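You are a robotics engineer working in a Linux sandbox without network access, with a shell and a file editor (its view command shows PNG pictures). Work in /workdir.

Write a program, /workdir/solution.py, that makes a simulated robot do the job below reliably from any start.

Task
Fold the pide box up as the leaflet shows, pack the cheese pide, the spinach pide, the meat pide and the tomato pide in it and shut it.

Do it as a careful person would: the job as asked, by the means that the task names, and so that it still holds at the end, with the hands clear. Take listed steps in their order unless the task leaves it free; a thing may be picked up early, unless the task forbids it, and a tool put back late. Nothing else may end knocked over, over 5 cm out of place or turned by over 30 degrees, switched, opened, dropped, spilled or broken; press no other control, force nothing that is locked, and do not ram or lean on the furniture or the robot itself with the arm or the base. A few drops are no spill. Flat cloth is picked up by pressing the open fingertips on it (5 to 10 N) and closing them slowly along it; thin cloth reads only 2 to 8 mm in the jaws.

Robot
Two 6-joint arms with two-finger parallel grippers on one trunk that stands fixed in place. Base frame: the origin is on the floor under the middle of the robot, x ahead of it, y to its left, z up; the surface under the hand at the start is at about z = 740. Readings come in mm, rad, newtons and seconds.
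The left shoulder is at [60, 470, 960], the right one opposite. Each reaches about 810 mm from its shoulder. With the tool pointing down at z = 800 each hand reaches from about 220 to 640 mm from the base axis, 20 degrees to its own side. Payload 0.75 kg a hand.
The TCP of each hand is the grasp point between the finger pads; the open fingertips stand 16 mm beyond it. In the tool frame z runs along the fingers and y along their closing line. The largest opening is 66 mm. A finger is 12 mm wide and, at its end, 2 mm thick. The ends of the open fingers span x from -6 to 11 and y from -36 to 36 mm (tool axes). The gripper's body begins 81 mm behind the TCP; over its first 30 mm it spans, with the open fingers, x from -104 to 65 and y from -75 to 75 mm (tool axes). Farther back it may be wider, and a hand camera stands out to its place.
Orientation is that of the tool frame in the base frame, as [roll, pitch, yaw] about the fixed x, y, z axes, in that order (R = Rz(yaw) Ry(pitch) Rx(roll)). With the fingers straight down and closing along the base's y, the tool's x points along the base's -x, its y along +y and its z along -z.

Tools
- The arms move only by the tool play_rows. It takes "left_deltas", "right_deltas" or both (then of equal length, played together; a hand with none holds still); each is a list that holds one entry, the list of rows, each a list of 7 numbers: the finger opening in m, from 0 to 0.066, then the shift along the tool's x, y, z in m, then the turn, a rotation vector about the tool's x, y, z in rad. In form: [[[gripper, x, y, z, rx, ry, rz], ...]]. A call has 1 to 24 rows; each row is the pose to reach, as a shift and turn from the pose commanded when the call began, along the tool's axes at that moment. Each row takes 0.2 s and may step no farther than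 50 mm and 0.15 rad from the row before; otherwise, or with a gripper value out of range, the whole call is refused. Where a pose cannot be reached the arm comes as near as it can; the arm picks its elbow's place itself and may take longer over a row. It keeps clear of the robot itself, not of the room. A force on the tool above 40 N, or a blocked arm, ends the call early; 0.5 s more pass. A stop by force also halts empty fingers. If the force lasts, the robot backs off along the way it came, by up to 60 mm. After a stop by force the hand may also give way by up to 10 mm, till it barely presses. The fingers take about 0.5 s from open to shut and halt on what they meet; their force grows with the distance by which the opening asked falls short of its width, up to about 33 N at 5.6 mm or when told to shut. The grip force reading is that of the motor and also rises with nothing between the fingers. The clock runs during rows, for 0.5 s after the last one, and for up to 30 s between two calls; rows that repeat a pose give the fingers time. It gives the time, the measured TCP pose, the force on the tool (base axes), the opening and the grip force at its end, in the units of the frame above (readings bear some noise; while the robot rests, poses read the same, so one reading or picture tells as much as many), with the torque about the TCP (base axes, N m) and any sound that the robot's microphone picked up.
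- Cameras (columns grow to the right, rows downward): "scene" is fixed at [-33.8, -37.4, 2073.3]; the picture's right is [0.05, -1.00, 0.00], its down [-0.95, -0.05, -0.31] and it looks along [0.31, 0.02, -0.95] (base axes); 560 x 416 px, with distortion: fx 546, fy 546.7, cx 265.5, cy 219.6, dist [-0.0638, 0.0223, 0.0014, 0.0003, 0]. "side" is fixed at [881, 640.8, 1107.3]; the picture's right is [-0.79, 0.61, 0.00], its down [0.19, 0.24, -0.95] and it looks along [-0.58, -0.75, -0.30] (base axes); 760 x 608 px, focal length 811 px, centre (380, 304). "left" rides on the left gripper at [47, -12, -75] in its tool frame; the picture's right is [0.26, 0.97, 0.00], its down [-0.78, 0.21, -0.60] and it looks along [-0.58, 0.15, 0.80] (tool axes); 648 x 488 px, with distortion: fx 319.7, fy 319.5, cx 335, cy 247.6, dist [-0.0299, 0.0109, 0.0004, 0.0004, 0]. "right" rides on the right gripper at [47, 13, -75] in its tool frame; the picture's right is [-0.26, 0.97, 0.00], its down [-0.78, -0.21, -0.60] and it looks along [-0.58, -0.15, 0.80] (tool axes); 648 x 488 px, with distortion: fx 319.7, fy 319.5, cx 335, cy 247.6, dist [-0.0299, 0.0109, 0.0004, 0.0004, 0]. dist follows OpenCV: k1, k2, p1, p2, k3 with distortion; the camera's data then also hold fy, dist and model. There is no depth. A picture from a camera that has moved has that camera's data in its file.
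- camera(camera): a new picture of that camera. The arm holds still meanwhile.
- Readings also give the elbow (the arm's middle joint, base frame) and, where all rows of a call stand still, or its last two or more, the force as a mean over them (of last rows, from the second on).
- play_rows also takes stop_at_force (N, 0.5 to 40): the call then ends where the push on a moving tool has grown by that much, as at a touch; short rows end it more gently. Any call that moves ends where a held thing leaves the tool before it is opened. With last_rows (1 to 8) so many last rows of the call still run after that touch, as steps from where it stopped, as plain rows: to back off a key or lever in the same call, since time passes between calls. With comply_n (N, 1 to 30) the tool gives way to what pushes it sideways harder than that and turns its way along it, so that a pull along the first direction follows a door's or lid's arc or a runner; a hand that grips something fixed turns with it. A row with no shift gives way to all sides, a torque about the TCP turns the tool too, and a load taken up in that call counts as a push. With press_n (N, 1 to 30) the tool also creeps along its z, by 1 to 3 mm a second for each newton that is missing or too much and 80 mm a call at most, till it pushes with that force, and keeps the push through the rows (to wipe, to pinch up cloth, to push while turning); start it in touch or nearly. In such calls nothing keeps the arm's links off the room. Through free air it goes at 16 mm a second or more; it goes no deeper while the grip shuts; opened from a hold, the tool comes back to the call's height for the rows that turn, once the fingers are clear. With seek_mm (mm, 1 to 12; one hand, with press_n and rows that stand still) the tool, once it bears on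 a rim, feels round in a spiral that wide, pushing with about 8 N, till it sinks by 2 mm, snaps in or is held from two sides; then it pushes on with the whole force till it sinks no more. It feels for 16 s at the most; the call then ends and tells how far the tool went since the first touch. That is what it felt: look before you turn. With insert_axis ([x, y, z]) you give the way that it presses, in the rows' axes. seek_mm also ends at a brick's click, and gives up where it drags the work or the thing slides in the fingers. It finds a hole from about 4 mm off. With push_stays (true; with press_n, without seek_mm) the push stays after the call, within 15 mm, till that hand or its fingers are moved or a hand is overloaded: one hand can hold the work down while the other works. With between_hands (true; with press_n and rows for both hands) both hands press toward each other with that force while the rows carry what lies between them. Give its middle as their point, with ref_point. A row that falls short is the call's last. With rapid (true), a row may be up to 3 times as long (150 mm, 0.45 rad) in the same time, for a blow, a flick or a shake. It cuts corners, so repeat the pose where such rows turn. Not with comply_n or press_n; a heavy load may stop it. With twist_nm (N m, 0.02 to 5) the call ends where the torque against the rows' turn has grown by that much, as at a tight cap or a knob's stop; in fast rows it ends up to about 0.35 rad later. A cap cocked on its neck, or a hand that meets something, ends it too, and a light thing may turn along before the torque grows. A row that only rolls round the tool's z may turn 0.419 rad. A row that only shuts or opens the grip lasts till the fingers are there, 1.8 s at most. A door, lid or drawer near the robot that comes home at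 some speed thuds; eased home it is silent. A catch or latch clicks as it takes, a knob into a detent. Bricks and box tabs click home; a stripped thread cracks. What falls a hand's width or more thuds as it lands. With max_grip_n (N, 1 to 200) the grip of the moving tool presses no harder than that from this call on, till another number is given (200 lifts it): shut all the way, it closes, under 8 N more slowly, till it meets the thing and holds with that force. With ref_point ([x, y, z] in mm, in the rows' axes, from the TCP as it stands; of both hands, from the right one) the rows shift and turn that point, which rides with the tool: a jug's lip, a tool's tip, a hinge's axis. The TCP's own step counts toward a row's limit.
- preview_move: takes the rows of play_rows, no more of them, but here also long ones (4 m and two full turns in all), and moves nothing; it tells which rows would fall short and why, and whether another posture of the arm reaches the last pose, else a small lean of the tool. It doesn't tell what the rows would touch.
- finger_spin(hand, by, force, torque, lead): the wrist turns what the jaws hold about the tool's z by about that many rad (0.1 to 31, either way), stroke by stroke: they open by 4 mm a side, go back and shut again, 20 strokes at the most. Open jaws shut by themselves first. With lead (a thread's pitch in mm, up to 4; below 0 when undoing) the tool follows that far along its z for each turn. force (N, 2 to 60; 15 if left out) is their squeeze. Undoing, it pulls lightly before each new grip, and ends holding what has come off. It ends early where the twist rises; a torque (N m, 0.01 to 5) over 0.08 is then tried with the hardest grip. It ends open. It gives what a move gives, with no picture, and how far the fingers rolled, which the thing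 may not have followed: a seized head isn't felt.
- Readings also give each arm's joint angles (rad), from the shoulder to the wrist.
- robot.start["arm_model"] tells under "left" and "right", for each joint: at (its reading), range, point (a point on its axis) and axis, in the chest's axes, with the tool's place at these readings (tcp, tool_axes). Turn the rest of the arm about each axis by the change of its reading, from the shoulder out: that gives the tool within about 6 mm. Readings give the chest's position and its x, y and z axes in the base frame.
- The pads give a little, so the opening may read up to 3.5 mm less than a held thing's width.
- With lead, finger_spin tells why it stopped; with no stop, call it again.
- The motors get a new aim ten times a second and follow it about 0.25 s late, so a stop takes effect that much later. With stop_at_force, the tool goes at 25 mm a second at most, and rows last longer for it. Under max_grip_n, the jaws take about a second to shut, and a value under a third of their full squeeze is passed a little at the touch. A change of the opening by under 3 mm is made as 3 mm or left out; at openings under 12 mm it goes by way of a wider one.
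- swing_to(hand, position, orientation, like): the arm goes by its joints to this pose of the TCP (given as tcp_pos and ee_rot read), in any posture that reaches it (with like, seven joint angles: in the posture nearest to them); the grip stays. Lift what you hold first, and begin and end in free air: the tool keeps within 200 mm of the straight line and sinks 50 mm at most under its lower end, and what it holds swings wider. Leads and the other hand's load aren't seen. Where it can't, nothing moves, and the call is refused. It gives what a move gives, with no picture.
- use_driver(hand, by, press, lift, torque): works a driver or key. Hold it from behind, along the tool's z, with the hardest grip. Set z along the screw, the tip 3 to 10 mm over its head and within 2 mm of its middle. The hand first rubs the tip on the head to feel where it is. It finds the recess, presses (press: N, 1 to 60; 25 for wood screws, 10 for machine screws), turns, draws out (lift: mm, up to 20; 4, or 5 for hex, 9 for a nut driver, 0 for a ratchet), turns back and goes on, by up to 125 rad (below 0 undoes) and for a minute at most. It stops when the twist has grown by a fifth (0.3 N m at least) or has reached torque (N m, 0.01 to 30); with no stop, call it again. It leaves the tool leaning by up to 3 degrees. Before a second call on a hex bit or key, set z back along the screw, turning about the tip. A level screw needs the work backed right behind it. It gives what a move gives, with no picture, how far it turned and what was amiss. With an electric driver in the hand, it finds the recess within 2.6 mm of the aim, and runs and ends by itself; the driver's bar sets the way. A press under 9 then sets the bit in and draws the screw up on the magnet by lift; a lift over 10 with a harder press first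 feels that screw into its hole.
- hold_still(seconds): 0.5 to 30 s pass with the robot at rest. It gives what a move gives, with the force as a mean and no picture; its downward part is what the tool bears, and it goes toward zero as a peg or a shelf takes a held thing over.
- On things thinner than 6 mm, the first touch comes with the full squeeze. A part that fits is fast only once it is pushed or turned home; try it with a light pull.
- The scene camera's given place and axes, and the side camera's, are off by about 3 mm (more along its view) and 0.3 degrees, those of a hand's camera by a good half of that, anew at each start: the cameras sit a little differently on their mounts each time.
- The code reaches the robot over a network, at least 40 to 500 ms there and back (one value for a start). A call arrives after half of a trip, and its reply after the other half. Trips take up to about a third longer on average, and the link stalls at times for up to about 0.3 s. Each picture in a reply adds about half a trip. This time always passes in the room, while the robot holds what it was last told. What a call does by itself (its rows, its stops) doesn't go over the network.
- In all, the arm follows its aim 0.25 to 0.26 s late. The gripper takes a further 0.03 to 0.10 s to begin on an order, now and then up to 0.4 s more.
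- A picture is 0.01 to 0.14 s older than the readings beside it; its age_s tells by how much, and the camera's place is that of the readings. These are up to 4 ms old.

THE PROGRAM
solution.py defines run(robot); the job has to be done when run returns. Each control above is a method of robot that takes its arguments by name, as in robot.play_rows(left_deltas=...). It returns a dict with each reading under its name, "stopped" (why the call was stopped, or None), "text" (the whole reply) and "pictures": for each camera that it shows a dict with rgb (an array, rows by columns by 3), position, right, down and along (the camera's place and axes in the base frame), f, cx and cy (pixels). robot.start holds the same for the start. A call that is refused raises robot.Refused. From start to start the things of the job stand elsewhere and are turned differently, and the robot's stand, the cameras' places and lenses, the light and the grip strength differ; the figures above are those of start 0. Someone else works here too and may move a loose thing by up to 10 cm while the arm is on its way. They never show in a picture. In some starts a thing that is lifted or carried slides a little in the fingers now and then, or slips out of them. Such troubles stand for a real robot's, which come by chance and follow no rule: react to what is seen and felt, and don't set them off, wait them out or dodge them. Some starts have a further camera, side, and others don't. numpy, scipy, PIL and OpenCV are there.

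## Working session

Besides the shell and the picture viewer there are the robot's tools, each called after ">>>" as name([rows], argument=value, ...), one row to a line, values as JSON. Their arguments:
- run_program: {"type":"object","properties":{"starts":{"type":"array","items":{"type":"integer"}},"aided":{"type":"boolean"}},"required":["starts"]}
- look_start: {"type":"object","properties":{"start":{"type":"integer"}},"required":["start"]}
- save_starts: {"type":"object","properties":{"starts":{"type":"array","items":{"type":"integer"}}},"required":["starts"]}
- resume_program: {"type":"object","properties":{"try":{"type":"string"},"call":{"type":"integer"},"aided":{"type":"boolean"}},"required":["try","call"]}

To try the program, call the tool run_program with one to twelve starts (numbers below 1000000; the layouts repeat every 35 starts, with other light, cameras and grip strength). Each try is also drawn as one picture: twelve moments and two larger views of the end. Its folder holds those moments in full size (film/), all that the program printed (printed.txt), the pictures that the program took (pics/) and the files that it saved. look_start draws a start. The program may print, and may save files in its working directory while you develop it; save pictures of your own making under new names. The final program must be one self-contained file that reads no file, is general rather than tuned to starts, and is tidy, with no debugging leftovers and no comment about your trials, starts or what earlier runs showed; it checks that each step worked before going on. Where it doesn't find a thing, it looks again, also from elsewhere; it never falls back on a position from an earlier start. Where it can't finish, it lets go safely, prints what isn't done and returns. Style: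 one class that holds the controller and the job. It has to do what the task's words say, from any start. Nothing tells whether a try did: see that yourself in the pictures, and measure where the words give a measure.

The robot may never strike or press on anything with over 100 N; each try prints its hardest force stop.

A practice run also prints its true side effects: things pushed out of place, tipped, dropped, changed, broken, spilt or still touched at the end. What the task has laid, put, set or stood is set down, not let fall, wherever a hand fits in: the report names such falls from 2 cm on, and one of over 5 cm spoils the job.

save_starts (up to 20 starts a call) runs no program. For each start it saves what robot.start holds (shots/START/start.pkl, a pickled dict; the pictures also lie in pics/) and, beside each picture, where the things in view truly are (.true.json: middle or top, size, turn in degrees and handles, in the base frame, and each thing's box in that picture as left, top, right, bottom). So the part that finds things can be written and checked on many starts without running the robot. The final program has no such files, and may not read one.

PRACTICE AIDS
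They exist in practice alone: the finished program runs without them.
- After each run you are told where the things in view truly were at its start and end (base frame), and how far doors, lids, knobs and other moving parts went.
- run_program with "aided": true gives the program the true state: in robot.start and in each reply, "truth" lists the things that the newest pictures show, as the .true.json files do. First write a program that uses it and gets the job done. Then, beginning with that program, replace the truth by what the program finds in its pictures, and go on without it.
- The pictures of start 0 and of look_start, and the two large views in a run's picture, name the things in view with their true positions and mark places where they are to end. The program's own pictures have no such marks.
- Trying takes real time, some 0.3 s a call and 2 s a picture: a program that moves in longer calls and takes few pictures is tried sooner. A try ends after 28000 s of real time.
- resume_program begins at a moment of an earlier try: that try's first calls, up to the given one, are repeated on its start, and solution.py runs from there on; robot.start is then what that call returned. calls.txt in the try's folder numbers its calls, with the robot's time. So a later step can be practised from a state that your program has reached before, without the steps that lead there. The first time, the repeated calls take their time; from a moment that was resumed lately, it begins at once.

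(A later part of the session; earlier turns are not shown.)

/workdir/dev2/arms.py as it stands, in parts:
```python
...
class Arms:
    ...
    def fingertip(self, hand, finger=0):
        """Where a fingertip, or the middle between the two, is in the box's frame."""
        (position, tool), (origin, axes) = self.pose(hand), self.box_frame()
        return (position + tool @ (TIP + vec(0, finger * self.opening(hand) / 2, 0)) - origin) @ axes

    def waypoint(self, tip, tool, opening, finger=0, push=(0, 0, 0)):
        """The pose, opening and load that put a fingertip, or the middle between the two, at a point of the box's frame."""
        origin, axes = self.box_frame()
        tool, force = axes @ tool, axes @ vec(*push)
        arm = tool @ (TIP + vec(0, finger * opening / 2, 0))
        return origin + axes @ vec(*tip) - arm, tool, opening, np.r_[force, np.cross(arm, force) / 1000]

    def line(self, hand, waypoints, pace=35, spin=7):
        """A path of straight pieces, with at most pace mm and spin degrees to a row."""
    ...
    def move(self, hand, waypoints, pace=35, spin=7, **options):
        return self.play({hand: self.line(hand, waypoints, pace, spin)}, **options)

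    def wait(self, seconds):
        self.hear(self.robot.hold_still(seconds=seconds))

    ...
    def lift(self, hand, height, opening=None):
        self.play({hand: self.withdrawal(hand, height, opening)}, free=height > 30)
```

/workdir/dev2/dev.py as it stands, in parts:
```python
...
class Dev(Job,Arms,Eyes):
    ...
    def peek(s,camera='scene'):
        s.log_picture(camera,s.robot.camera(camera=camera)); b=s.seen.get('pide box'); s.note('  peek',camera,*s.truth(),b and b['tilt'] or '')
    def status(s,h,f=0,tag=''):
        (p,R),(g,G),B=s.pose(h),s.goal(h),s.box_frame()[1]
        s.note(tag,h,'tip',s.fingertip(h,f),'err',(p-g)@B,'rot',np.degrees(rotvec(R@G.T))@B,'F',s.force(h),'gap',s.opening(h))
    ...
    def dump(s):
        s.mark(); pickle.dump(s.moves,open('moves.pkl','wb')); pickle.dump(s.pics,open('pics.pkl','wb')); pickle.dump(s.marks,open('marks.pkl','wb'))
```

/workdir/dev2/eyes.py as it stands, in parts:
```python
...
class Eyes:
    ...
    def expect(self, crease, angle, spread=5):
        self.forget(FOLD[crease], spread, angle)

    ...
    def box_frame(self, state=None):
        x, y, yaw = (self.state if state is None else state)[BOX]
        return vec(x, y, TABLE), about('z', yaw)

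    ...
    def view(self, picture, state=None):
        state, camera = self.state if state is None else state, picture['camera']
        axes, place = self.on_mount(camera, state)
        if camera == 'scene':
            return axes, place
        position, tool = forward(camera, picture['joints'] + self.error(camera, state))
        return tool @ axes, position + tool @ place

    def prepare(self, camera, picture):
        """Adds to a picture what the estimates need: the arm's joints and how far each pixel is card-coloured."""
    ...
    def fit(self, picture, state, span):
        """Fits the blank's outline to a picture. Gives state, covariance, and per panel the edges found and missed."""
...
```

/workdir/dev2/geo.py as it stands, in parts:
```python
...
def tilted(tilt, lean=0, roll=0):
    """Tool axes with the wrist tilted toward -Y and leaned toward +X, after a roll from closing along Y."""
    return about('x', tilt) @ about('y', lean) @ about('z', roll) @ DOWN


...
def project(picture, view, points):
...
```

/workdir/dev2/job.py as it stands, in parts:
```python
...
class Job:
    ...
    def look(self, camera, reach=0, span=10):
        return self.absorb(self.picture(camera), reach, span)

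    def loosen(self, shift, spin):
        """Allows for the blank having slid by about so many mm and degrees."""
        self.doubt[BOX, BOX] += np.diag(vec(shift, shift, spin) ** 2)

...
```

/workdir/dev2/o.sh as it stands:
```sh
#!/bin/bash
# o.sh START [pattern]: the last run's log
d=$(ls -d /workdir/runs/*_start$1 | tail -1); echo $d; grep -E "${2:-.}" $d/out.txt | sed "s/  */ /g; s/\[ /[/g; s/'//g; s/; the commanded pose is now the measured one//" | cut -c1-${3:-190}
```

```bash
cd /workdir/runs; tail -40 040_start25/out.txt | cut -c1-220; echo; tail -32 043_start25/out.txt | cut -c1-220; cat 040_start25/printed.txt | tail -20
```

```text
[102 233s]   see right ok 58/4 tip [-47.6 -88.5  79.1] moved [-2.9 -0.4  1.7] box [347.3 -80.8   4.3] err [ 3.2 -3.7 -1.2] {'ns': 87, 'nfe': 84, 'fs': 81, 'ffe': 83} {'ns': 81, 'nfe': 83, 'fs': 80, 'ffe': 82}
[102 233s] MARK folded near side 102
[105 239s] holds left tip [-10.4  45.4   3.2] err [-0.5  0.3 -0.7] rot [-0.  -0.4 -0.4] F [-0.8  1.4 19. ] gap 0.0
[107 240s]   see right ok 44/0 tip [  -1.3 -165.8   72.8] moved [-0.3  1.1 -0.3] box [346.8 -81.9   4.3] err [ 2.  -3.7 -1.2] {'ns': 87, 'nfe': 84, 'fs': 81, 'ffe': 83} {'ns': 81, 'nfe': 83, 'fs': 80, 'ffe': 82}
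[109 242s]   see right ok 43/0 tip [  -1.  -167.6   27.9] moved [ 0.2 -0.1  0.2] box [346.8 -81.7   4.2] err [ 2.  -3.6 -1.2] {'ns': 87, 'nfe': 84, 'fs': 81, 'ffe': 83} {'ns': 81, 'nfe': 83, 'fs': 80, 'ffe': 82}
[110 244s]       settle right [-1.7 -1.3 -1.5]
[111 245s]       settle right [-0.7  0.3 -0.4]
[112 246s] on table right tip [  -0.8 -193.    -0.4] err [-0.7  0.9 -0.3] rot [ 0.1  0.2 -0. ] F [ 0.3 -0.7  8.5] gap 55.0
[113 248s] at edge right tip [  -0.7 -186.8   -0.3] err [-0.5 -1.1 -0.3] rot [-0.2  0.4 -0.3] F [-4.3 -9.   4. ] gap 56.4
[114 250s] squeezed right tip [  -0.9 -132.1    2.1] err [-0.2 -0.1 -0.6] rot [ 0.2 -0.2 -0. ] F [ 7.   3.4 15.7] gap 54.5
[115 254s] peak right tip [  -1.3 -135.3    3.2] err [-0.5 -2.  -0.9] rot [-0.2  0.2 -0.4] F [-2.2 -5.3 18.3] gap 49.0
[118 258s]   see right ok 44/2 tip [   0.2 -161.9   37.8] moved [-0.   0.2  0.1] box [347.1 -81.9   4.1] err [ 2.3 -3.6 -1.3] {'WT': 13, 'ns': 87, 'nfe': 84, 'fs': 81, 'ffe': 83} {'WT': 12, 'ns': 81, 'nfe': 83, 'fs': 80,
[118 258s] MARK prised front 118
[120 263s] before edge right tip [   0.2 -191.4    3. ] err [0.2 0.4 0.2] rot [-0.  -0.1 -0.1] F [-2.4  0.2 -0.5] gap 45.1
[122 268s] pinched right tip [  -0.8 -153.7   61.3] err [-0.8 -3.3 -1. ] rot [-0.1  0.1 -0. ] F [ 0.2 -3.4  1. ] gap 2.1
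[124 274s] raised right tip [ -1.4 -67.1  87.4] err [-1.4 -0.5  1.3] rot [-0.2  0.1  0. ] F [-6.1 -6.3  4.3] gap 2.1
[125 274s]   peek right [345.1 -78.4   5.3] {'FW': 86, 'WT': 25, 'IW': 9, 'ns': 80, 'nfe': 89, 'fs': 79, 'ffe': 89} 
[125 274s]    CHECK right hands 14 line [214]
[126 278s]    !! stopped in row 10 (right hand): the force on the tool passed its limit at 41 N (the readings are from after the stop) (hand on the other arm); the commanded pose is now the measured one []
[127 279s] hemmed right tip [  0.8 -82.4  88.2] err [-0.1 -0.1  0.1] rot [0.  0.2 0.3] F [3.6 4.3 3.3] gap 3.7
[128 279s]   peek right [346.6 -77.3   5.9] {'FW': 72, 'WT': 33, 'IW': 11, 'ns': 79, 'nfe': 85, 'fs': 78, 'ffe': 85} 
[129 280s]    !! stopped in row 4 (right hand): the force on the tool passed its limit at 40 N (the readings are from after the stop) (hand on the other arm); the commanded pose is now the measured one []
[131 282s]   peek right [346.5 -77.6   5.6] {'FW': 48, 'WT': 64, 'IW': 16, 'ns': 79, 'nfe': 83, 'fs': 78, 'ffe': 82} 
[131 282s] MARK raised front 131
[132 286s]    lost command right [  8.4 -25.7   2.7  13.1  16.6   6.2]
[133 289s] hem 135 right tip [  1.5 -80.9  73.7] err [ 1.4  0.2 -1.2] rot [ 0.1 -0.1 -0.1] F [-0.2 -1.1 -1.8] gap 45.1
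[134 289s]   peek right [346.2 -77.5   5.7] {'FW': 75, 'WT': 44, 'IW': 8, 'ns': 79, 'nfe': 86, 'fs': 78, 'ffe': 86} 
[135 291s] hem 160 right tip [  1.3 -59.6  66.4] err [1.4 0.9 2.3] rot [ 0.4 -0.5 -0. ] F [-0.8 -1.   3.2] gap 45.5
[136 291s]   peek right [346.2 -77.4   5.7] {'FW': 89, 'WT': 52, 'IW': 10, 'ns': 80, 'nfe': 98, 'fs': 79, 'ffe': 99} 
[137 293s] hem 185 right tip [  4.  -49.2  53.5] err [ 3.9 -2.8  5. ] rot [ 0.4 -0.5 -0.2] F [ -7.6 -10.1  17.2] gap 44.6
[138 293s]   peek right [346.3 -77.3   5.7] {'FW': 92, 'WT': 48, 'IW': 42, 'ns': 82, 'nfe': 103, 'fs': 82, 'ffe': 103} 
[139 296s] hem 215 right tip [  4.6 -49.6  47.5] err [ 4.4  1.  18. ] rot [ 1.1 -1.3  0.5] F [-14.9 -17.8  28.4] gap 35.4
[140 296s]   peek right [346.7 -77.1   5.7] {'FW': 91, 'WT': 39, 'IW': 64, 'ns': 83, 'nfe': 100, 'fs': 84, 'ffe': 101} 
[141 299s] hem 260 right tip [  7.1 -69.9  24.7] err [6.8 1.3 9.7] rot [ 0.4 -1.   0. ] F [-3.  -7.8 10.9] gap 15.6
[142 299s]   peek right [346.8 -76.8   5.7] {'FW': 91, 'WT': 61, 'IW': 105, 'ns': 88, 'nfe': 91, 'fs': 88, 'ffe': 91} 
[143 301s] squeezed right tip [  7.6 -76.8  23. ] err [7.3 0.8 8.6] rot [ 0.6 -1.2  0.1] F [-4.6 -8.5 13.9] gap 8.7
[144 301s]   peek right [346.7 -76.6   5.7] {'FW': 90, 'WT': 64, 'IW': 115, 'ns': 88, 'nfe': 90, 'fs': 88, 'ffe': 90} 
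[144 301s] MARK squeezed front 144
[147 305s]   peek right [346.8 -76.4   5.8] {'FW': 52, 'WT': 35, 'IW': 63, 'ns': 81, 'nfe': 83, 'fs': 81, 'ffe': 82} 
[147 305s] MARK end 147

[114 210s] MARK prised front 114
[116 214s] before edge right tip [   0.7 -193.2    2.7] err [ 0.7 -0.   0.2] rot [-0.  0. -0.] F [-0.  -0.  -1.5] gap 45.1
[118 220s] pinched right tip [   0.1 -155.1   61.8] err [ 0.1 -3.8 -1.9] rot [-0.1  0.2  0.1] F [ 0.7 -2.4 -1.9] gap 2.1
[119 225s] hemmed right tip [ -0.7 -98.1  58.8] err [-0.6 -2.1 -5.1] rot [ 0.1  0.3 -0.1] F [-2.4 -7.3  1.7] gap 2.1
[120 225s]   peek right [344.  -74.3   6.4] {'FW': 27, 'WT': 91, 'IW': 14, 'ns': 86, 'nfe': 84, 'nbe': -9, 'ffe': 82, 'fbe': -8} 
[121 228s] raised right tip [ -0.8 -69.1  78.9] err [-0.6 -2.8 -2.5] rot [-0.4  0.5 -0.2] F [ -6.3 -10.9   1.2] gap 2.1
[122 228s]   peek right [344.1 -74.3   6.3] {'FW': 70, 'WT': 61, 'IW': 5, 'ns': 84, 'nfe': 86, 'nbe': -9, 'ffe': 86, 'fbe': -8} 
[124 232s]   peek right [344.1 -74.4   6.3] {'FW': 34, 'WT': 46, 'IW': 4, 'ns': 84, 'nfe': 84, 'nbe': -9, 'ffe': 82, 'fbe': -8} 
[124 232s] MARK raised front 124
[126 239s] wall up right tip [  1.2 -89.4  38.3] err [ 1.2 -0.   1.4] rot [-0.4  0.  -0.2] F [ 0.7 -4.3 -3.4] gap 66.0
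[127 239s]   peek right [344.3 -74.2   6.4] {'FW': 88, 'WT': 45, 'IW': 4, 'ns': 83, 'nfe': 92, 'nbe': -9, 'ffe': 93, 'fbe': -8} 
[128 242s] hem 90 right tip [ -0.2 -43.3  52.3] err [-0.3  0.9 -0.3] rot [ 0.2  0.2 -0.4] F [-0.8 -1.6  3.1] gap 48.3
[129 242s]   peek right [344.2 -74.3   6.3] {'FW': 91, 'WT': 78, 'IW': 11, 'ns': 87, 'nfe': 98, 'nbe': -9, 'fs': 87, 'ffe': 98, 'fbe': -8} 
[130 245s] hem 135 right tip [  0.4 -51.7  30.2] err [0.3 0.7 4.6] rot [ 0.2 -0.2  0.1] F [-7.1 -6.9  9.9] gap 35.2
[131 245s]   peek right [344.2 -74.3   6.5] {'FW': 91, 'WT': 98, 'IW': 26, 'ns': 91, 'nfe': 93, 'nbe': -9, 'fs': 91, 'ffe': 93, 'fbe': -8} 
[132 247s] hem 160 right tip [  1.7 -66.4  22.6] err [ 1.7 -0.2  6.3] rot [ 0.2 -0.1  0.2] F [-3.8 -5.2 14. ] gap 20.0
[133 247s]   peek right [344.4 -74.2   6.4] {'FW': 90, 'WT': 98, 'IW': 59, 'ns': 91, 'nfe': 92, 'nbe': -9, 'fs': 91, 'ffe': 92, 'fbe': -8} 
[134 249s] hem 176 right tip [  1.8 -67.7  22.6] err [1.7 3.9 7.5] rot [ 0.6 -0.6  0.2] F [ 0.5 -1.3  7.3] gap 19.3
[135 249s]   peek right [344.4 -74.3   6.4] {'FW': 90, 'WT': 97, 'IW': 60, 'ns': 90, 'nfe': 90, 'nbe': -9, 'fs': 90, 'ffe': 90, 'fbe': -8} 
[136 251s] squeezed right tip [  2.  -68.4  22.8] err [1.8 4.6 7.7] rot [ 0.8 -0.8  0.2] F [0.4 0.7 6.2] gap 18.9
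[137 251s]   peek right [344.3 -74.3   6.4] {'FW': 89, 'WT': 97, 'IW': 62, 'ns': 90, 'nfe': 90, 'nbe': -9, 'fs': 90, 'ffe': 90, 'fbe': -8} 
[137 251s] MARK squeezed front 137
[137 251s] MARK end 137
```

```bash
cd /workdir/runs; tail -32 039_start25/out.txt | sed "s/  */ /g; s/'//g" | cut -c1-200; echo; tail -22 038_start25/out.txt | sed "s/  */ /g; s/'//g"| cut -c1-200; tail -12 040_start25/calls.txt | cut -c1-200
```

```text
[116 211s] MARK prised front 116
[118 216s] before edge right tip [ -0.2 -189.3 3.7] err [-0.1 0.2 0.9] rot [0.1 0.2 0. ] F [ 0.4 0.3 -1.6] gap 45.1
[120 221s] pinched right tip [ -0.1 -154.2 57.3] err [-0.1 -4.8 -1.7] rot [-0.5 -0. 0.2] F [-1.6 -6.8 1.4] gap 2.3
[122 228s] raised right tip [ -0.9 -69.8 85.6] err [-0.9 -0.3 1.7] rot [-0.4 0.3 0.2] F [-6.5 -7.9 5.2] gap 2.1
[123 228s] peek right [346.6 -76.3 5.5] {FW: 88, WT: 6, IW: 28, ns: 74, nfe: 89, fs: 77, ffe: 89} 
[124 233s] hemmed right tip [ -0.6 -108. 48.2] err [-0.3 -1.6 -0.7] rot [ 0.2 0.6 -0.6] F [-7.8 -8.8 7. ] gap 2.1
[125 233s] peek right [346.7 -76.4 5.5] {FW: 26, WT: 10, IW: 104, ns: 74, nfe: 79, fs: 77, ffe: 79} 
[127 236s] peek right [346.8 -76.6 5.5] {FW: 38, IW: 58, ns: 74, nfe: 79, fs: 77, ffe: 79} 
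[127 236s] MARK raised front 127
[129 243s] hem 135 right tip [ 0.4 -85.8 74.3] err [ 0.3 -0.1 -1.2] rot [-0.3 0.2 -0.2] F [-0.6 -0.1 -1.6] gap 43.9
[130 243s] peek right [346.8 -76.7 5.5] {FW: 65, WT: 3, IW: 72, ns: 73, nfe: 80, fs: 76, ffe: 82} 
[131 245s] hem 160 right tip [ 0.7 -68.9 65.9] err [0.8 0.6 0.5] rot [ 0.2 -0.6 0.2] F [-0.6 -0.7 2.8] gap 44.4
[132 245s] peek right [346.9 -76.7 5.5] {FW: 73, WT: 5, IW: 85, ns: 73, nfe: 87, fs: 76, ffe: 85} 
[133 247s] hem 185 right tip [ 0.9 -53.8 59.3] err [0.9 7.3 7.6] rot [ 1.1 -0.3 -0.1] F [-3.1 4.4 14. ] gap 41.6
[134 247s] peek right [346.9 -76.7 5.5] {FW: 88, WT: 5, IW: 85, ns: 75, nfe: 108, fs: 77, ffe: 96} 
[135 250s] hem 215 right tip [ 1.1 -47.7 53.1] err [ 1. 7.3 18.6] rot [ 1.4 -0.9 0.3] F [-17. -13.5 27.1] gap 38.6
[136 250s] peek right [346.9 -76.7 5.5] {FW: 93, WT: 7, IW: 86, ns: 80, nfe: 117, fs: 80, ffe: 104} 
[137 252s] !! stopped in row 3 (right hand): the force on the tool passed its limit at 40 N (the readings are from after the stop); the commanded pose is now the measured one []
[138 252s] hem 260 right tip [ 2.8 -45.9 53. ] err [ 0.4 -0.2 0.2] rot [ 0.2 -0.1 -0. ] F [3.2 0.8 3.8] gap 40.2
[139 252s] peek right [347.1 -76.4 5.7] {FW: 92, WT: 6, IW: 89, ns: 81, nfe: 112, fs: 80, ffe: 104} 
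[140 254s] !! stopped in row 4 (right hand): the force on the tool passed its limit at 47 N (the readings are from after the stop); the commanded pose is now the measured one []
[141 255s] squeezed right tip [ 6.1 -48.5 52.1] err [-0.2 0.5 -0.3] rot [ 0.3 -0.1 -0.1] F [2.7 2.2 4.2] gap 36.3
[142 255s] peek right [347.7 -75.3 5.7] {FW: 92, WT: 7, IW: 90, ns: 82, nfe: 105, fs: 81, ffe: 101} 
[142 255s] MARK squeezed front 142
[145 259s] peek right [348.1 -74.5 6.1] {FW: 52, IW: 58, ns: 76, nfe: 79, fs: 81, ffe: 80} 
[145 259s] MARK end 145

[121 225s] raised right tip [ -0.6 -73.5 85.7] err [-0.5 -1.3 1.6] rot [-0.3 0.2 -0.1] F [-7.6 -8.9 4.3] gap 2.1
[122 225s] peek right [346.5 -76.6 5.4] {FW: 85, WT: 6, IW: 28, ns: 74, nfe: 88, fs: 77, ffe: 88} 
[124 228s] peek right [346.6 -76.6 5.5] {FW: 42, IW: 20, ns: 74, nfe: 79, fs: 77, ffe: 79} 
[124 228s] MARK raised front 124
[126 235s] hem 130 right tip [ -1.9 -80. 79.5] err [-1.8 0.5 -1.1] rot [-0.1 0.2 0.3] F [-1.8 -0.2 0.9] gap 43.7
[127 235s] peek right [346.7 -76.8 5.4] {FW: 88, WT: 4, IW: 25, ns: 73, nfe: 89, fs: 76, ffe: 89} 
[128 237s] hem 160 right tip [ -0.8 -66.4 70. ] err [-0.6 1.8 4.2] rot [ 0.5 -0.5 0.5] F [-2.5 -1.2 7.1] gap 44.4
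[129 237s] peek right [346.7 -76.8 5.4] {FW: 93, WT: 11, IW: 39, ns: 73, nfe: 100, fs: 76, ffe: 103} 
[130 239s] hem 185 right tip [ -0.5 -59.1 61.1] err [-0.4 4.7 10.5] rot [ 0.9 -0.6 0.4] F [-8.4 -4.8 20. ] gap 38.9
[131 239s] peek right [346.6 -76.7 5.5] {FW: 95, WT: 20, IW: 54, ns: 75, nfe: 109, fs: 76, ffe: 113} 
[132 242s] !! stopped in row 5 (right hand): the force on the tool passed its limit at 41 N (the readings are from after the stop); the commanded pose is now the measured one []
[133 242s] hem 215 right tip [ 0.3 -57.4 59.7] err [-0.1 0.2 -0.1] rot [ 0.1 0. -0.2] F [1.7 1.4 2.2] gap 36.1
[134 242s] peek right [347.1 -76.1 5.6] {FW: 95, WT: 23, IW: 54, ns: 76, nfe: 113, fs: 76, ffe: 115} 
[135 244s] !! stopped in row 4 (right hand): the force on the tool passed its limit at 46 N (the readings are from after the stop); the commanded pose is now the measured one []
[136 245s] hem 260 right tip [ 2.3 -54.6 58.7] err [-0.1 -0. -0.3] rot [ 0.1 -0.1 -0. ] F [2.2 1. 3.7] gap 28.3
[137 245s] peek right [348.4 -74.4 6. ] {FW: 95, WT: 25, IW: 54, ns: 77, nfe: 113, fs: 77, ffe: 116} 
[138 247s] !! stopped in row 4 (right hand): the force on the tool passed its limit at 48 N (the readings are from after the stop); the commanded pose is now the measured one []
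[139 248s] squeezed right tip [ 4.9 -62.6 58.1] err [ 0.1 -0.2 -0.2] rot [ 0.1 -0. -0.1] F [1.5 1.2 6.2] gap 0.0
[140 248s] peek right [348.6 -73.9 6.2] {FW: 96, WT: 29, IW: 48, ns: 76, nfe: 118, fs: 76, ffe: 121} 
[140 248s] MARK squeezed front 140
[143 252s] peek right [348.6 -73.7 6.2] {FW: 55, WT: 13, IW: 29, ns: 73, nfe: 79, fs: 75, ffe: 79} 
[143 252s] MARK end 143
136 291.4 s camera
137 293.4 s play_rows
138 293.7 s camera
139 295.6 s play_rows
140 295.9 s camera
141 298.9 s play_rows
142 299.2 s camera
143 301.2 s play_rows
144 301.4 s camera
145 303.2 s play_rows
146 304.8 s play_rows
147 305.1 s camera
```

```bash
cd /workdir; cat > solution.py <<'E'
import sys; sys.path.insert(0,'/workdir/dev2')
from dev import *
def run(robot):
    a=Dev(robot,resume=('043_start25','squeezed front'))
    try:
        h='right'
        def go(push,tag,tilt=0,dz=0,**k):
            tip=a.fingertip(h)
            a.move(h,[a.waypoint((0,tip[1],tip[2]+dz),tilted(tilt),0,push=push)],rest=2,**k); a.status(h,1,tag); a.peek(h)
        go((0,0,0),'neutral',max_grip_n=14)
        go((0,0,4),'up 4')
        go((0,0,7),'up 7')
        go((0,0,10),'up 10')
        go((0,0,0),'neutral',max_grip_n=200)
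        go((0,0,-10),'down 10',max_grip_n=10)
        go((0,0,-20),'down 20')
    finally: a.dump()
E
```

```text
(no output)
```

>>> resume_program(try="043_start25", call=137, aided=true)

```text
start 25: the program ran to its end; ended at 264 s after 14 calls; force stops 0; side effects: pide box is still touched; pide box front is still touched; pide box inner is still touched; picture: runs/044_start25/film.png
truly, at the start (base frame, mm): pide box middle [354.0, -22.0, 741.0], turned 13.0 degrees; cheese pide middle [562.0, -204.0, 763.0], turned 90.0 degrees; pide box inside top [353.0, -21.0, 743.0], turned 13.0 degrees; spinach pide middle [569.0, -50.0, 762.0], turned 85.0 degrees; meat pide middle [576.0, 103.0, 762.0], turned 89.0 degrees; tomato pide middle [584.0, 257.0, 763.0], turned 84.0 degrees; pide box wall top middle [385.0, -157.0, 741.0], turned to -0.0 degrees (shut 90.0, open 0.0); pide box inner wall middle [392.0, -183.0, 741.0], turned to -0.0 degrees (shut 90.0, open 0.0); pide box front wall middle [379.0, -130.0, 741.0], turned to -0.0 degrees (shut 90.0, open 0.0); pide box left front ear middle [248.0, -163.0, 741.0], turned to -0.0 degrees (shut 90.0, open 0.0); pide box right front ear middle [511.0, -101.0, 741.0], turned to -0.0 degrees (shut 90.0, open 0.0); pide box left side middle [222.0, -53.0, 741.0], turned to 0.0 degrees (shut 90.0, open 0.0); pide box back wall middle [328.0, 86.0, 741.0], turned to -0.0 degrees (shut 90.0, open 0.0); pide box right side middle [486.0, 9.0, 741.0], turned to 0.0 degrees (shut 90.0, open 0.0); pide box lid middle [304.0, 188.0, 741.0], turned to 0.0 degrees (shut 90.0, open 0.0); pide box right back ear middle [460.0, 116.0, 741.0], turned to 0.0 degrees (shut 90.0, open 0.0)
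truly, at the end (base frame, mm): pide box middle [342.0, -76.0, 741.0], turned 5.0 degrees; cheese pide middle [562.0, -204.0, 763.0], turned 90.0 degrees; pide box inside top [342.0, -74.0, 743.0], turned 5.0 degrees; spinach pide middle [569.0, -50.0, 762.0], turned 85.0 degrees; meat pide middle [576.0, 103.0, 762.0], turned 89.0 degrees; tomato pide middle [584.0, 257.0, 763.0], turned 84.0 degrees; pide box wall top middle [350.0, -160.0, 789.0], turned to 96.0 degrees (shut 90.0, open 0.0); pide box inner wall middle [349.0, -147.0, 767.0], turned to 63.3 degrees (shut 90.0, open 0.0); pide box front wall middle [350.0, -163.0, 766.0], turned to 88.7 degrees (shut 90.0, open 0.0); pide box back wall middle [331.0, 34.0, 741.0], turned to 0.1 degrees (shut 90.0, open 0.0); pide box right front ear middle [432.0, -151.0, 765.0], turned to 89.6 degrees (shut 90.0, open 0.0); pide box left front ear middle [268.0, -167.0, 765.0], turned to 89.6 degrees (shut 90.0, open 0.0); pide box left back ear middle [217.0, 23.0, 765.0], turned to -8.8 degrees (shut 90.0, open 0.0); pide box right back ear middle [446.0, 45.0, 765.0], turned to -8.5 degrees (shut 90.0, open 0.0); pide box right side middle [453.0, -65.0, 766.0], turned to 90.4 degrees (shut 90.0, open 0.0); pide box left side middle [231.0, -86.0, 766.0], turned to 90.4 degrees (shut 90.0, open 0.0)
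truly, parts that move: pide box wall top turns from 90 (shut) to 0 (open) degrees: -0 at the start, -0 to 98.4 on the way, 96 at the end; pide box inner wall turns from 90 (shut) to 0 (open) degrees: -0 at the start, -0 to 63.3 on the way, 63.3 at the end; pide box front wall turns from 90 (shut) to 0 (open) degrees: -0 at the start, -0 to 90.8 on the way, 88.7 at the end; pide box left front ear turns from 90 (shut) to 0 (open) degrees: -0 at the start, -0 to 98.2 on the way, 89.6 at the end; pide box right front ear turns from 90 (shut) to 0 (open) degrees: -0 at the start, -0 to 98.2 on the way, 89.6 at the end; pide box left side turns from 90 (shut) to 0 (open) degrees: 0 at the start, 0 to 90.6 on the way, 90.4 at the end; pide box back wall turns from 90 (shut) to 0 (open) degrees: -0 at the start, -0 to 3.2 on the way, 0.1 at the end; pide box right side turns from 90 (shut) to 0 (open) degrees: 0 at the start, 0 to 90.6 on the way, 90.4 at the end
```

```bash
cd /workdir/dev2; ./o.sh 25
```

```text
/workdir/runs/044_start25
[138 253s] neutral right tip [1.7 -68.6 25.3] err [1.6 -0.4 2.5] rot [0.5 -0.3 0.1] F [-0.7 -3.1 -2.4] gap 18.9
[139 253s] peek right [344.3 -74.2 6.4] {FW: 89, WT: 97, IW: 62, ns: 90, nfe: 90, nbe: -9, fs: 90, ffe: 90, fbe: -8} 1
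[140 254s] up 4 right tip [1.7 -68.8 26.4] err [1.6 -0.1 1.1] rot [0.4 -0.3 0.1] F [2.3 0.8 -3. ] gap 18.6
[141 254s] peek right [344.2 -74.3 6.3] {FW: 89, WT: 97, IW: 62, ns: 90, nfe: 90, nbe: -9, fs: 90, ffe: 90, fbe: -8} 1
[142 256s] up 7 right tip [1.6 -68.9 28.5] err [1.6 -0.1 2.2] rot [-0. -0.1 0.1] F [-1. -1.2 -3.8] gap 18.6
[143 256s] peek right [344.2 -74.1 6.3] {FW: 89, WT: 96, IW: 63, BW: 2, ns: 90, nfe: 90, nbe: -9, fs: 90, ffe: 90, fbe: -8} 2
[144 258s] up 10 right tip [2. -68.3 31.5] err [2. 0.6 3. ] rot [0.1 -0.2 0.2] F [-2.3 -2.4 -3.3] gap 18.4
[145 258s] peek right [344.2 -73.7 6.3] {FW: 89, WT: 96, IW: 63, BW: 3, ns: 90, nfe: 90, nbe: -9, fs: 90, ffe: 90, fbe: -8} 3
[146 260s] neutral right tip [1.9 -68.5 31.9] err [1.9 -0.1 0.4] rot [0.1 -0.1 0.2] F [-0.1 0.2 -3.1] gap 18.2
[147 260s] peek right [344.3 -73.7 6.4] {FW: 89, WT: 96, IW: 63, BW: 3, ns: 90, nfe: 90, nbe: -9, fs: 90, ffe: 90, fbe: -8} 3
[148 262s] down 10 right tip [-0.6 -69.3 28.4] err [-0.5 -0.9 -3.4] rot [-0.1 0.2 -0.1] F [4.2 5.3 -1.2] gap 18.4
[149 262s] peek right [343.1 -74.7 5.8] {FW: 89, WT: 96, IW: 63, BW: 2, ns: 90, nfe: 90, nbe: -9, fs: 90, ffe: 90, fbe: -8} 2
[150 264s] down 20 right tip [-2.1 -70.1 23.5] err [-2. -0.8 -5. ] rot [-0.2 0.4 -0.2] F [2.9 4.3 15.7] gap 18.6
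[151 264s] peek right [341.9 -75.9 5.5] {FW: 89, WT: 96, IW: 63, ns: 90, nfe: 90, nbe: -9, fs: 90, ffe: 90, fbe: -8} 
[151 264s] MARK end 151
```

```bash
cd /workdir; cat > solution.py <<'E'
import sys; sys.path.insert(0,'/workdir/dev2')
from dev import *
def run(robot):
    a=Dev(robot,resume=('040_start25','squeezed front'))
    try:
        h='right'
        def go(push,tag,tilt=0,dz=0,**k):
            tip=a.fingertip(h)
            a.move(h,[a.waypoint((tip[0],tip[1],tip[2]+dz),tilted(tilt),0,push=push)],rest=2,**k); a.status(h,1,tag); a.peek(h)
        go((0,0,-8),'neutral',max_grip_n=14)
        go((0,0,-14),'down 14')
        go((0,0,-20),'down 20')
        go((0,0,-26),'down 26')
        go((0,0,-5),'down 5')
        tip=a.fingertip(h)
        a.move(h,[a.waypoint(tip,tilted(0),30)],rest=2); a.status(h,1,'open'); a.peek(h)
        a.lift(h,70,66); a.peek(h)
    finally: a.dump()
E
```

```text
(no output)
```

>>> resume_program(try="040_start25", call=144, aided=true)

```text
start 25: the program ran to its end; ended at 316 s after 14 calls; force stops 2, the hardest at 41 N; side effects: pide box is still touched; picture: runs/045_start25/film.png
truly, at the start (base frame, mm): pide box middle [354.0, -22.0, 741.0], turned 13.0 degrees; cheese pide middle [562.0, -204.0, 763.0], turned 90.0 degrees; pide box inside top [353.0, -21.0, 743.0], turned 13.0 degrees; spinach pide middle [569.0, -50.0, 762.0], turned 85.0 degrees; meat pide middle [576.0, 103.0, 762.0], turned 89.0 degrees; tomato pide middle [584.0, 257.0, 763.0], turned 84.0 degrees; pide box wall top middle [385.0, -157.0, 741.0], turned to -0.0 degrees (shut 90.0, open 0.0); pide box inner wall middle [392.0, -183.0, 741.0], turned to -0.0 degrees (shut 90.0, open 0.0); pide box front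 wall middle [379.0, -130.0, 741.0], turned to -0.0 degrees (shut 90.0, open 0.0); pide box left front ear middle [248.0, -163.0, 741.0], turned to -0.0 degrees (shut 90.0, open 0.0); pide box right front ear middle [511.0, -101.0, 741.0], turned to -0.0 degrees (shut 90.0, open 0.0); pide box left side middle [222.0, -53.0, 741.0], turned to 0.0 degrees (shut 90.0, open 0.0); pide box back wall middle [328.0, 86.0, 741.0], turned to -0.0 degrees (shut 90.0, open 0.0); pide box right side middle [486.0, 9.0, 741.0], turned to 0.0 degrees (shut 90.0, open 0.0); pide box lid middle [304.0, 188.0, 741.0], turned to 0.0 degrees (shut 90.0, open 0.0); pide box right back ear middle [460.0, 116.0, 741.0], turned to 0.0 degrees (shut 90.0, open 0.0)
truly, at the end (base frame, mm): pide box middle [347.0, -77.0, 741.0], turned 6.0 degrees; cheese pide middle [562.0, -204.0, 763.0], turned 90.0 degrees; pide box inside top [346.0, -75.0, 743.0], turned 6.0 degrees; spinach pide middle [569.0, -50.0, 762.0], turned 85.0 degrees; meat pide middle [576.0, 103.0, 762.0], turned 89.0 degrees; tomato pide middle [584.0, 257.0, 763.0], turned 84.0 degrees; pide box inner wall middle [356.0, -171.0, 796.0], turned to 69.4 degrees (shut 90.0, open 0.0); pide box back wall middle [336.0, 34.0, 741.0], turned to 0.1 degrees (shut 90.0, open 0.0); pide box wall top middle [358.0, -192.0, 783.0], turned to 34.6 degrees (shut 90.0, open 0.0); pide box front wall middle [357.0, -178.0, 761.0], turned to 51.8 degrees (shut 90.0, open 0.0); pide box right front ear middle [442.0, -154.0, 770.0], turned to 82.3 degrees (shut 90.0, open 0.0); pide box left back ear middle [220.0, 21.0, 765.0], turned to -1.1 degrees (shut 90.0, open 0.0); pide box left side middle [232.0, -88.0, 765.0], turned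 to 80.9 degrees (shut 90.0, open 0.0); pide box left front ear middle [269.0, -171.0, 770.0], turned to 83.2 degrees (shut 90.0, open 0.0); pide box right back ear middle [451.0, 45.0, 765.0], turned to -1.1 degrees (shut 90.0, open 0.0); pide box right side middle [461.0, -65.0, 765.0], turned to 80.9 degrees (shut 90.0, open 0.0)
truly, parts that move: pide box wall top turns from 90 (shut) to 0 (open) degrees: -0 at the start, -0 to 64.6 on the way, 34.6 at the end; pide box inner wall turns from 90 (shut) to 0 (open) degrees: -0 at the start, -0 to 116.8 on the way, 69.4 at the end; pide box front wall turns from 90 (shut) to 0 (open) degrees: -0 at the start, -0.2 to 92 on the way, 51.8 at the end; pide box left front ear turns from 90 (shut) to 0 (open) degrees: -0 at the start, -0.1 to 157.4 on the way, 83.2 at the end; pide box right front ear turns from 90 (shut) to 0 (open) degrees: -0 at the start, -0.6 to 154.9 on the way, 82.3 at the end; pide box left side turns from 90 (shut) to 0 (open) degrees: 0 at the start, 0 to 135.6 on the way, 80.9 at the end; pide box back wall turns from 90 (shut) to 0 (open) degrees: -0 at the start, -0.1 to 0.4 on the way, 0.1 at the end; pide box right side turns from 90 (shut) to 0 (open) degrees: 0 at the start, 0 to 135.7 on the way, 80.9 at the end
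```

```bash
cd /workdir/dev2; ./o.sh 25
```

```text
/workdir/runs/045_start25
[145 303s] neutral right tip [7.7 -77. 23.6] err [0. -0.1 0.3] rot [0.1 -0.2 0.2] F [1.3 3.9 5.7] gap 8.5
[146 303s] peek right [346.7 -76.4 5.8] {FW: 90, WT: 63, IW: 117, ns: 88, nfe: 90, fs: 88, ffe: 90} 
[147 305s] down 14 right tip [7.5 -76.8 23.5] err [-0.2 0.2 -0.1] rot [0.2 -0.2 0.2] F [0.4 0.9 14.1] gap 8.5
[148 305s] peek right [346.7 -76.5 5.8] {FW: 90, WT: 63, IW: 117, ns: 88, nfe: 90, fs: 88, ffe: 90} 
[149 307s] down 20 right tip [7.3 -76.9 23.2] err [-0.3 -0.2 -0.3] rot [0.2 -0.2 0.2] F [1.9 3.3 18.1] gap 8.5
[150 307s] peek right [346.7 -76.6 5.7] {FW: 90, WT: 63, IW: 117, ns: 88, nfe: 90, fs: 88, ffe: 90} 
[151 309s] down 26 right tip [7. -76.9 20.3] err [-0.4 0. -2.9] rot [0.1 -0.2 0.2] F [2.9 4.8 16.2] gap 8.5
[152 309s] peek right [346.7 -76.6 5.7] {FW: 90, WT: 63, IW: 117, ns: 88, nfe: 90, fs: 88, ffe: 90} 
[153 312s] down 5 right tip [6.8 -77.1 19.9] err [-0.2 -0.2 -0.4] rot [0.1 -0.2 0.2] F [-2.5 -0.5 9.5] gap 8.5
[154 312s] peek right [346.7 -76.7 5.7] {FW: 90, WT: 63, IW: 117, ns: 88, nfe: 90, fs: 88, ffe: 90} 
[155 314s] open right tip [7.2 -65. 20.1] err [0.4 0.7 0.1] rot [0.3 -0.2 0.1] F [-0.5 1.5 -3.8] gap 31.1
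[156 314s] peek right [346.7 -76.6 5.7] {FW: 89, WT: 54, IW: 105, ns: 88, nfe: 90, fs: 88, ffe: 90} 
[158 316s] peek right [346.7 -76.5 5.8] {FW: 52, WT: 35, IW: 69, ns: 81, nfe: 83, fs: 81, ffe: 82} 
[158 316s] MARK end 158
```

```bash
cd /workdir/dev2; cat > t7.py <<'E'
import sys,pickle; sys.path.insert(0,'/workdir/dev2')
from dev import *
P=pickle.load(open('/workdir/runs/040_start25/pics.pkl','rb'))
outs=[]
for n in (33,76,109):
    p=[x for x in P if x['n']==n][0]
    s=Dev.__new__(Dev); s.__dict__.update(p['vars']); pic=s.prepare(p['camera'],p['picture'])
    st,_,_,_=s.fit(pic,s.state,10)
    o,B=s.box_frame(st); X,Y=np.meshgrid(np.arange(-125,125,.25),np.arange(-60,-200,-.25))
    pts=np.stack([X,Y,X*0+2.9],-1)@B.T+o; px=project(pic,s.view(pic,st),pts).astype(np.float32)
    im=cv2.remap(pic['rgb'],px[...,0],px[...,1],cv2.INTER_CUBIC)
    for y in (-70,-80,-90): cv2.line(im,(0,int((-60-y)*4)),(60,int((-60-y)*4)),(255,0,0),1); cv2.line(im,(480,int((-60-y)*4)),(520,int((-60-y)*4)),(255,0,0),1)
    outs.append(im[:300] if n!=109 else im)
cv2.imwrite('/tmp/v.png',np.vstack(outs)[:,:,::-1])
E
python3 t7.py
```

```text
(no output)
```

View /tmp/v.png

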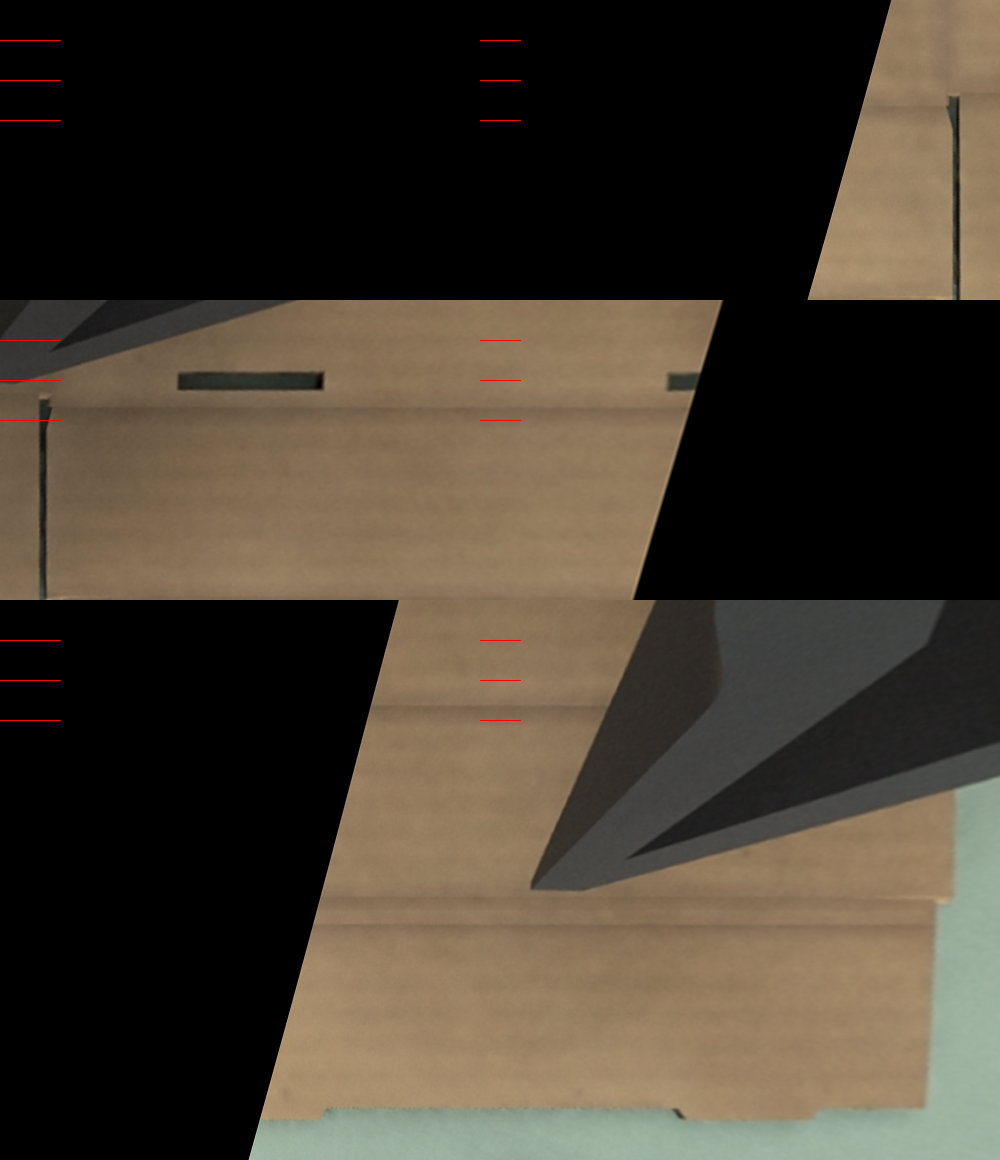

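```bash
cd /workdir; cat > solution.py <<'E'
import sys; sys.path.insert(0,'/workdir/dev2')
from dev import *
def run(robot):
    a=Dev(robot,resume=('040_start25','squeezed front'))
    try:
        h='right'; L='left'
        tip=a.fingertip(h)
        a.move(h,[a.waypoint(tip,tilted(0),0)],rest=2,max_grip_n=14); a.status(h,1,'neutral')
        a.lift(L,40)
        T=tilted(-70,-10)
        a.move(L,[a.waypoint((-60,-20,75),T,0),a.waypoint((-60,-92,62),T,0)],free=True)
        for f in (5,10,15,20,25,30):
            a.move(L,[a.waypoint((-60,-92,54.5),T,0,push=(0,0,-f))],4,rest=1); a.status(L,0,f'press {f}'); a.peek(h)
        a.wait(5); a.peek(h)
        a.lift(L,40); a.peek(h)
        a.move(h,[a.waypoint(tip,tilted(0),30)],rest=2); a.status(h,1,'open'); a.peek(h)
        a.lift(h,70,66); a.peek(h)
    finally: a.dump()
E
```

```text
(no output)
```

>>> resume_program(try="040_start25", call=144, aided=true)

```text
start 25: the program ran to its end; ended at 330 s after 23 calls; force stops 0; side effects: none; picture: runs/046_start25/film.png
truly, at the start (base frame, mm): pide box middle [354.0, -22.0, 741.0], turned 13.0 degrees; cheese pide middle [562.0, -204.0, 763.0], turned 90.0 degrees; pide box inside top [353.0, -21.0, 743.0], turned 13.0 degrees; spinach pide middle [569.0, -50.0, 762.0], turned 85.0 degrees; meat pide middle [576.0, 103.0, 762.0], turned 89.0 degrees; tomato pide middle [584.0, 257.0, 763.0], turned 84.0 degrees; pide box wall top middle [385.0, -157.0, 741.0], turned to -0.0 degrees (shut 90.0, open 0.0); pide box inner wall middle [392.0, -183.0, 741.0], turned to -0.0 degrees (shut 90.0, open 0.0); pide box front wall middle [379.0, -130.0, 741.0], turned to -0.0 degrees (shut 90.0, open 0.0); pide box left front ear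 middle [248.0, -163.0, 741.0], turned to -0.0 degrees (shut 90.0, open 0.0); pide box right front ear middle [511.0, -101.0, 741.0], turned to -0.0 degrees (shut 90.0, open 0.0); pide box left side middle [222.0, -53.0, 741.0], turned to 0.0 degrees (shut 90.0, open 0.0); pide box back wall middle [328.0, 86.0, 741.0], turned to -0.0 degrees (shut 90.0, open 0.0); pide box right side middle [486.0, 9.0, 741.0], turned to 0.0 degrees (shut 90.0, open 0.0); pide box lid middle [304.0, 188.0, 741.0], turned to 0.0 degrees (shut 90.0, open 0.0); pide box right back ear middle [460.0, 116.0, 741.0], turned to 0.0 degrees (shut 90.0, open 0.0)
truly, at the end (base frame, mm): pide box middle [350.0, -78.0, 741.0], turned 5.0 degrees; cheese pide middle [562.0, -204.0, 763.0], turned 90.0 degrees; pide box inside top [350.0, -76.0, 743.0], turned 5.0 degrees; spinach pide middle [569.0, -50.0, 762.0], turned 85.0 degrees; meat pide middle [576.0, 103.0, 762.0], turned 89.0 degrees; tomato pide middle [584.0, 257.0, 763.0], turned 84.0 degrees; pide box wall top middle [358.0, -161.0, 790.0], turned to 78.2 degrees (shut 90.0, open 0.0); pide box left front ear middle [275.0, -169.0, 766.0], turned to 89.6 degrees (shut 90.0, open 0.0); pide box inner wall middle [357.0, -157.0, 767.0], turned to 100.8 degrees (shut 90.0, open 0.0); pide box front wall middle [358.0, -164.0, 766.0], turned to 89.5 degrees (shut 90.0, open 0.0); pide box right front ear middle [440.0, -153.0, 766.0], turned to 89.6 degrees (shut 90.0, open 0.0); pide box left side middle [238.0, -88.0, 766.0], turned to 88.8 degrees (shut 90.0, open 0.0); pide box right side middle [461.0, -67.0, 766.0], turned to 88.8 degrees (shut 90.0, open 0.0); pide box left back ear middle [227.0, 21.0, 765.0], turned to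 -1.1 degrees (shut 90.0, open 0.0); pide box back wall middle [339.0, 33.0, 741.0], turned to 0.0 degrees (shut 90.0, open 0.0); pide box right back ear middle [451.0, 43.0, 765.0], turned to -1.0 degrees (shut 90.0, open 0.0)
truly, parts that move: pide box wall top turns from 90 (shut) to 0 (open) degrees: -0 at the start, -0 to 79.4 on the way, 78.2 at the end; pide box inner wall turns from 90 (shut) to 0 (open) degrees: -0 at the start, -0 to 118.3 on the way, 100.8 at the end; pide box front wall turns from 90 (shut) to 0 (open) degrees: -0 at the start, -0 to 90.5 on the way, 89.5 at the end; pide box left front ear turns from 90 (shut) to 0 (open) degrees: -0 at the start, -0 to 90 on the way, 89.6 at the end; pide box right front ear turns from 90 (shut) to 0 (open) degrees: -0 at the start, -0 to 90 on the way, 89.6 at the end; pide box left side turns from 90 (shut) to 0 (open) degrees: 0 at the start, 0 to 88.8 on the way, 88.8 at the end; pide box back wall turns from 90 (shut) to 0 (open) degrees: -0 at the start, -0.2 to 0.1 on the way, 0 at the end; pide box right side turns from 90 (shut) to 0 (open) degrees: 0 at the start, 0 to 88.8 on the way, 88.8 at the end
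```

```bash
cd /workdir/dev2; ./o.sh 25
```

```text
/workdir/runs/046_start25
[145 303s] neutral right tip [7.6 -76.7 23.9] err [0. 0.3 0.6] rot [-0.1 -0. 0.4] F [-1. 0.2 1.7] gap 8.5
[146 305s] CHECK left joints [-1.08, 0.75, 1.78, -2.92, 0.72, 1.31] line []
[146 305s] CHECK left hands 12 line []
[147 308s] CHECK left joints [-1.13, 0.94, 1.43, -2.93, 0.54, 1.28] line []
[147 308s] CHECK left hands 14 line []
[148 309s] press 5 left tip [-58.1 -92.2 53.6] err [1.8 -0.1 -0.9] rot [-0.1 -0.1 0.1] F [-0.2 -1.2 5.2] gap 0.0
[149 309s] peek right [349.6 -78. 5.8] {FW: 90, WT: 61, IW: 118, ns: 88, nfe: 90, fs: 88, ffe: 90} 
[149 309s] CHECK left joints [-1.13, 0.95, 1.42, -2.93, 0.55, 1.28] line []
[150 311s] press 10 left tip [-58.3 -92.6 54.3] err [1.6 -0.6 -0.3] rot [-0.1 -0.1 0.2] F [1. -4.4 13.4] gap 0.0
[151 311s] peek right [349.7 -78.1 5.7] {FW: 90, WT: 61, IW: 118, ns: 88, nfe: 90, fs: 88, ffe: 90} 
[151 311s] CHECK left joints [-1.13, 0.95, 1.42, -2.93, 0.55, 1.28] line []
[152 312s] press 15 left tip [-58.1 -92.4 54.2] err [1.9 -0.4 -0.4] rot [-0.1 0.3 0.2] F [3.2 -7.3 15. ] gap 0.0
[153 312s] peek right [349.7 -78.1 5.7] {FW: 90, WT: 61, IW: 118, ns: 88, nfe: 90, fs: 88, ffe: 90} 
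[153 312s] CHECK left joints [-1.13, 0.95, 1.42, -2.93, 0.55, 1.28] line []
[154 314s] press 20 left tip [-58.2 -92.1 53.6] err [1.7 -0.1 -0.9] rot [0. 0.1 0.1] F [3.4 -8. 21.2] gap 0.0
[155 314s] peek right [349.7 -78.2 5.7] {FW: 90, WT: 61, IW: 118, ns: 88, nfe: 90, fs: 88, ffe: 90} 
[155 314s] CHECK left joints [-1.13, 0.95, 1.42, -2.93, 0.55, 1.28] line []
[156 316s] press 25 left tip [-58.3 -91.9 53.5] err [1.7 0.1 -1. ] rot [0.1 0. 0. ] F [2.5 -10. 24. ] gap 0.0
[157 316s] peek right [349.6 -78.2 5.7] {FW: 90, WT: 63, IW: 117, ns: 88, nfe: 90, fs: 88, ffe: 90} 
[157 316s] CHECK left joints [-1.13, 0.95, 1.42, -2.93, 0.55, 1.28] line []
[158 317s] press 30 left tip [-58.6 -91.5 53.4] err [1.4 0.5 -1.1] rot [0.2 0.1 0. ] F [3.2 -8.7 30.5] gap 0.0
[159 317s] peek right [349.7 -78.1 5.6] {FW: 90, WT: 69, IW: 111, ns: 88, nfe: 90, fs: 88, ffe: 90} 
[161 323s] peek right [349.6 -78.2 5.4] {FW: 90, WT: 79, IW: 101, ns: 89, nfe: 90, fs: 89, ffe: 90} 
[161 323s] CHECK left joints [-1.13, 0.95, 1.42, -2.93, 0.55, 1.28] line []
[161 323s] CHECK left hands 11 line []
[163 326s] peek right [349.7 -77.9 5.5] {FW: 90, WT: 79, IW: 101, ns: 89, nfe: 90, fs: 89, ffe: 90} 
[163 326s] CHECK right hands -4 line []
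[164 328s] open right tip [9.9 -67.8 24.6] err [2.2 -1.6 1.1] rot [0.4 -0.4 -0. ] F [-1.7 -1.6 0.3] gap 29.7
[165 328s] peek right [349.7 -77.7 5.5] {FW: 90, WT: 78, IW: 101, ns: 89, nfe: 90, fs: 89, ffe: 90} 
[165 328s] CHECK right hands -4 line []
[167 330s] peek right [349.7 -77.7 5.5] {FW: 90, WT: 78, IW: 101, ns: 89, nfe: 90, fs: 89, ffe: 90} 
[167 330s] MARK end 167
```

```bash
cd /workdir; cat > solution.py <<'E'
import sys; sys.path.insert(0,'/workdir/dev2')
from dev import *
def run(robot):
    a=Dev(robot,resume=('046_start25','end'))
    try:
        h='right'; L='left'
        a.move(L,[a.waypoint((-40,40,160),tilted(-30),66)],free=True)
        a.loosen(3,1); a.expect('front wall',90,1); a.expect('wall top',80,3); a.expect('inner wall',100,3)
        for n in ('near front ear','far front ear','near side','far side'): a.expect(n,89,1)
        a.look(L); a.look(h)
        T=tilted(0,0,-60)
        a.move(h,[a.waypoint((0,-78.5,90),T,0),a.waypoint((0,-78.5,60),T,0)],free=True)
        for f in (10,15,20,25,30,34):
            a.move(h,[a.waypoint((0,-78.5,52),T,0,push=(0,0,-f))],4,rest=3); a.status(h,0,f'press {f}'); a.peek(L)
        a.wait(8); a.peek(L)
        a.lift(h,70,66); a.peek(L); a.peek(h); a.wait(10); a.peek(L)
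    finally: a.dump()
E
```

```text
(no output)
```

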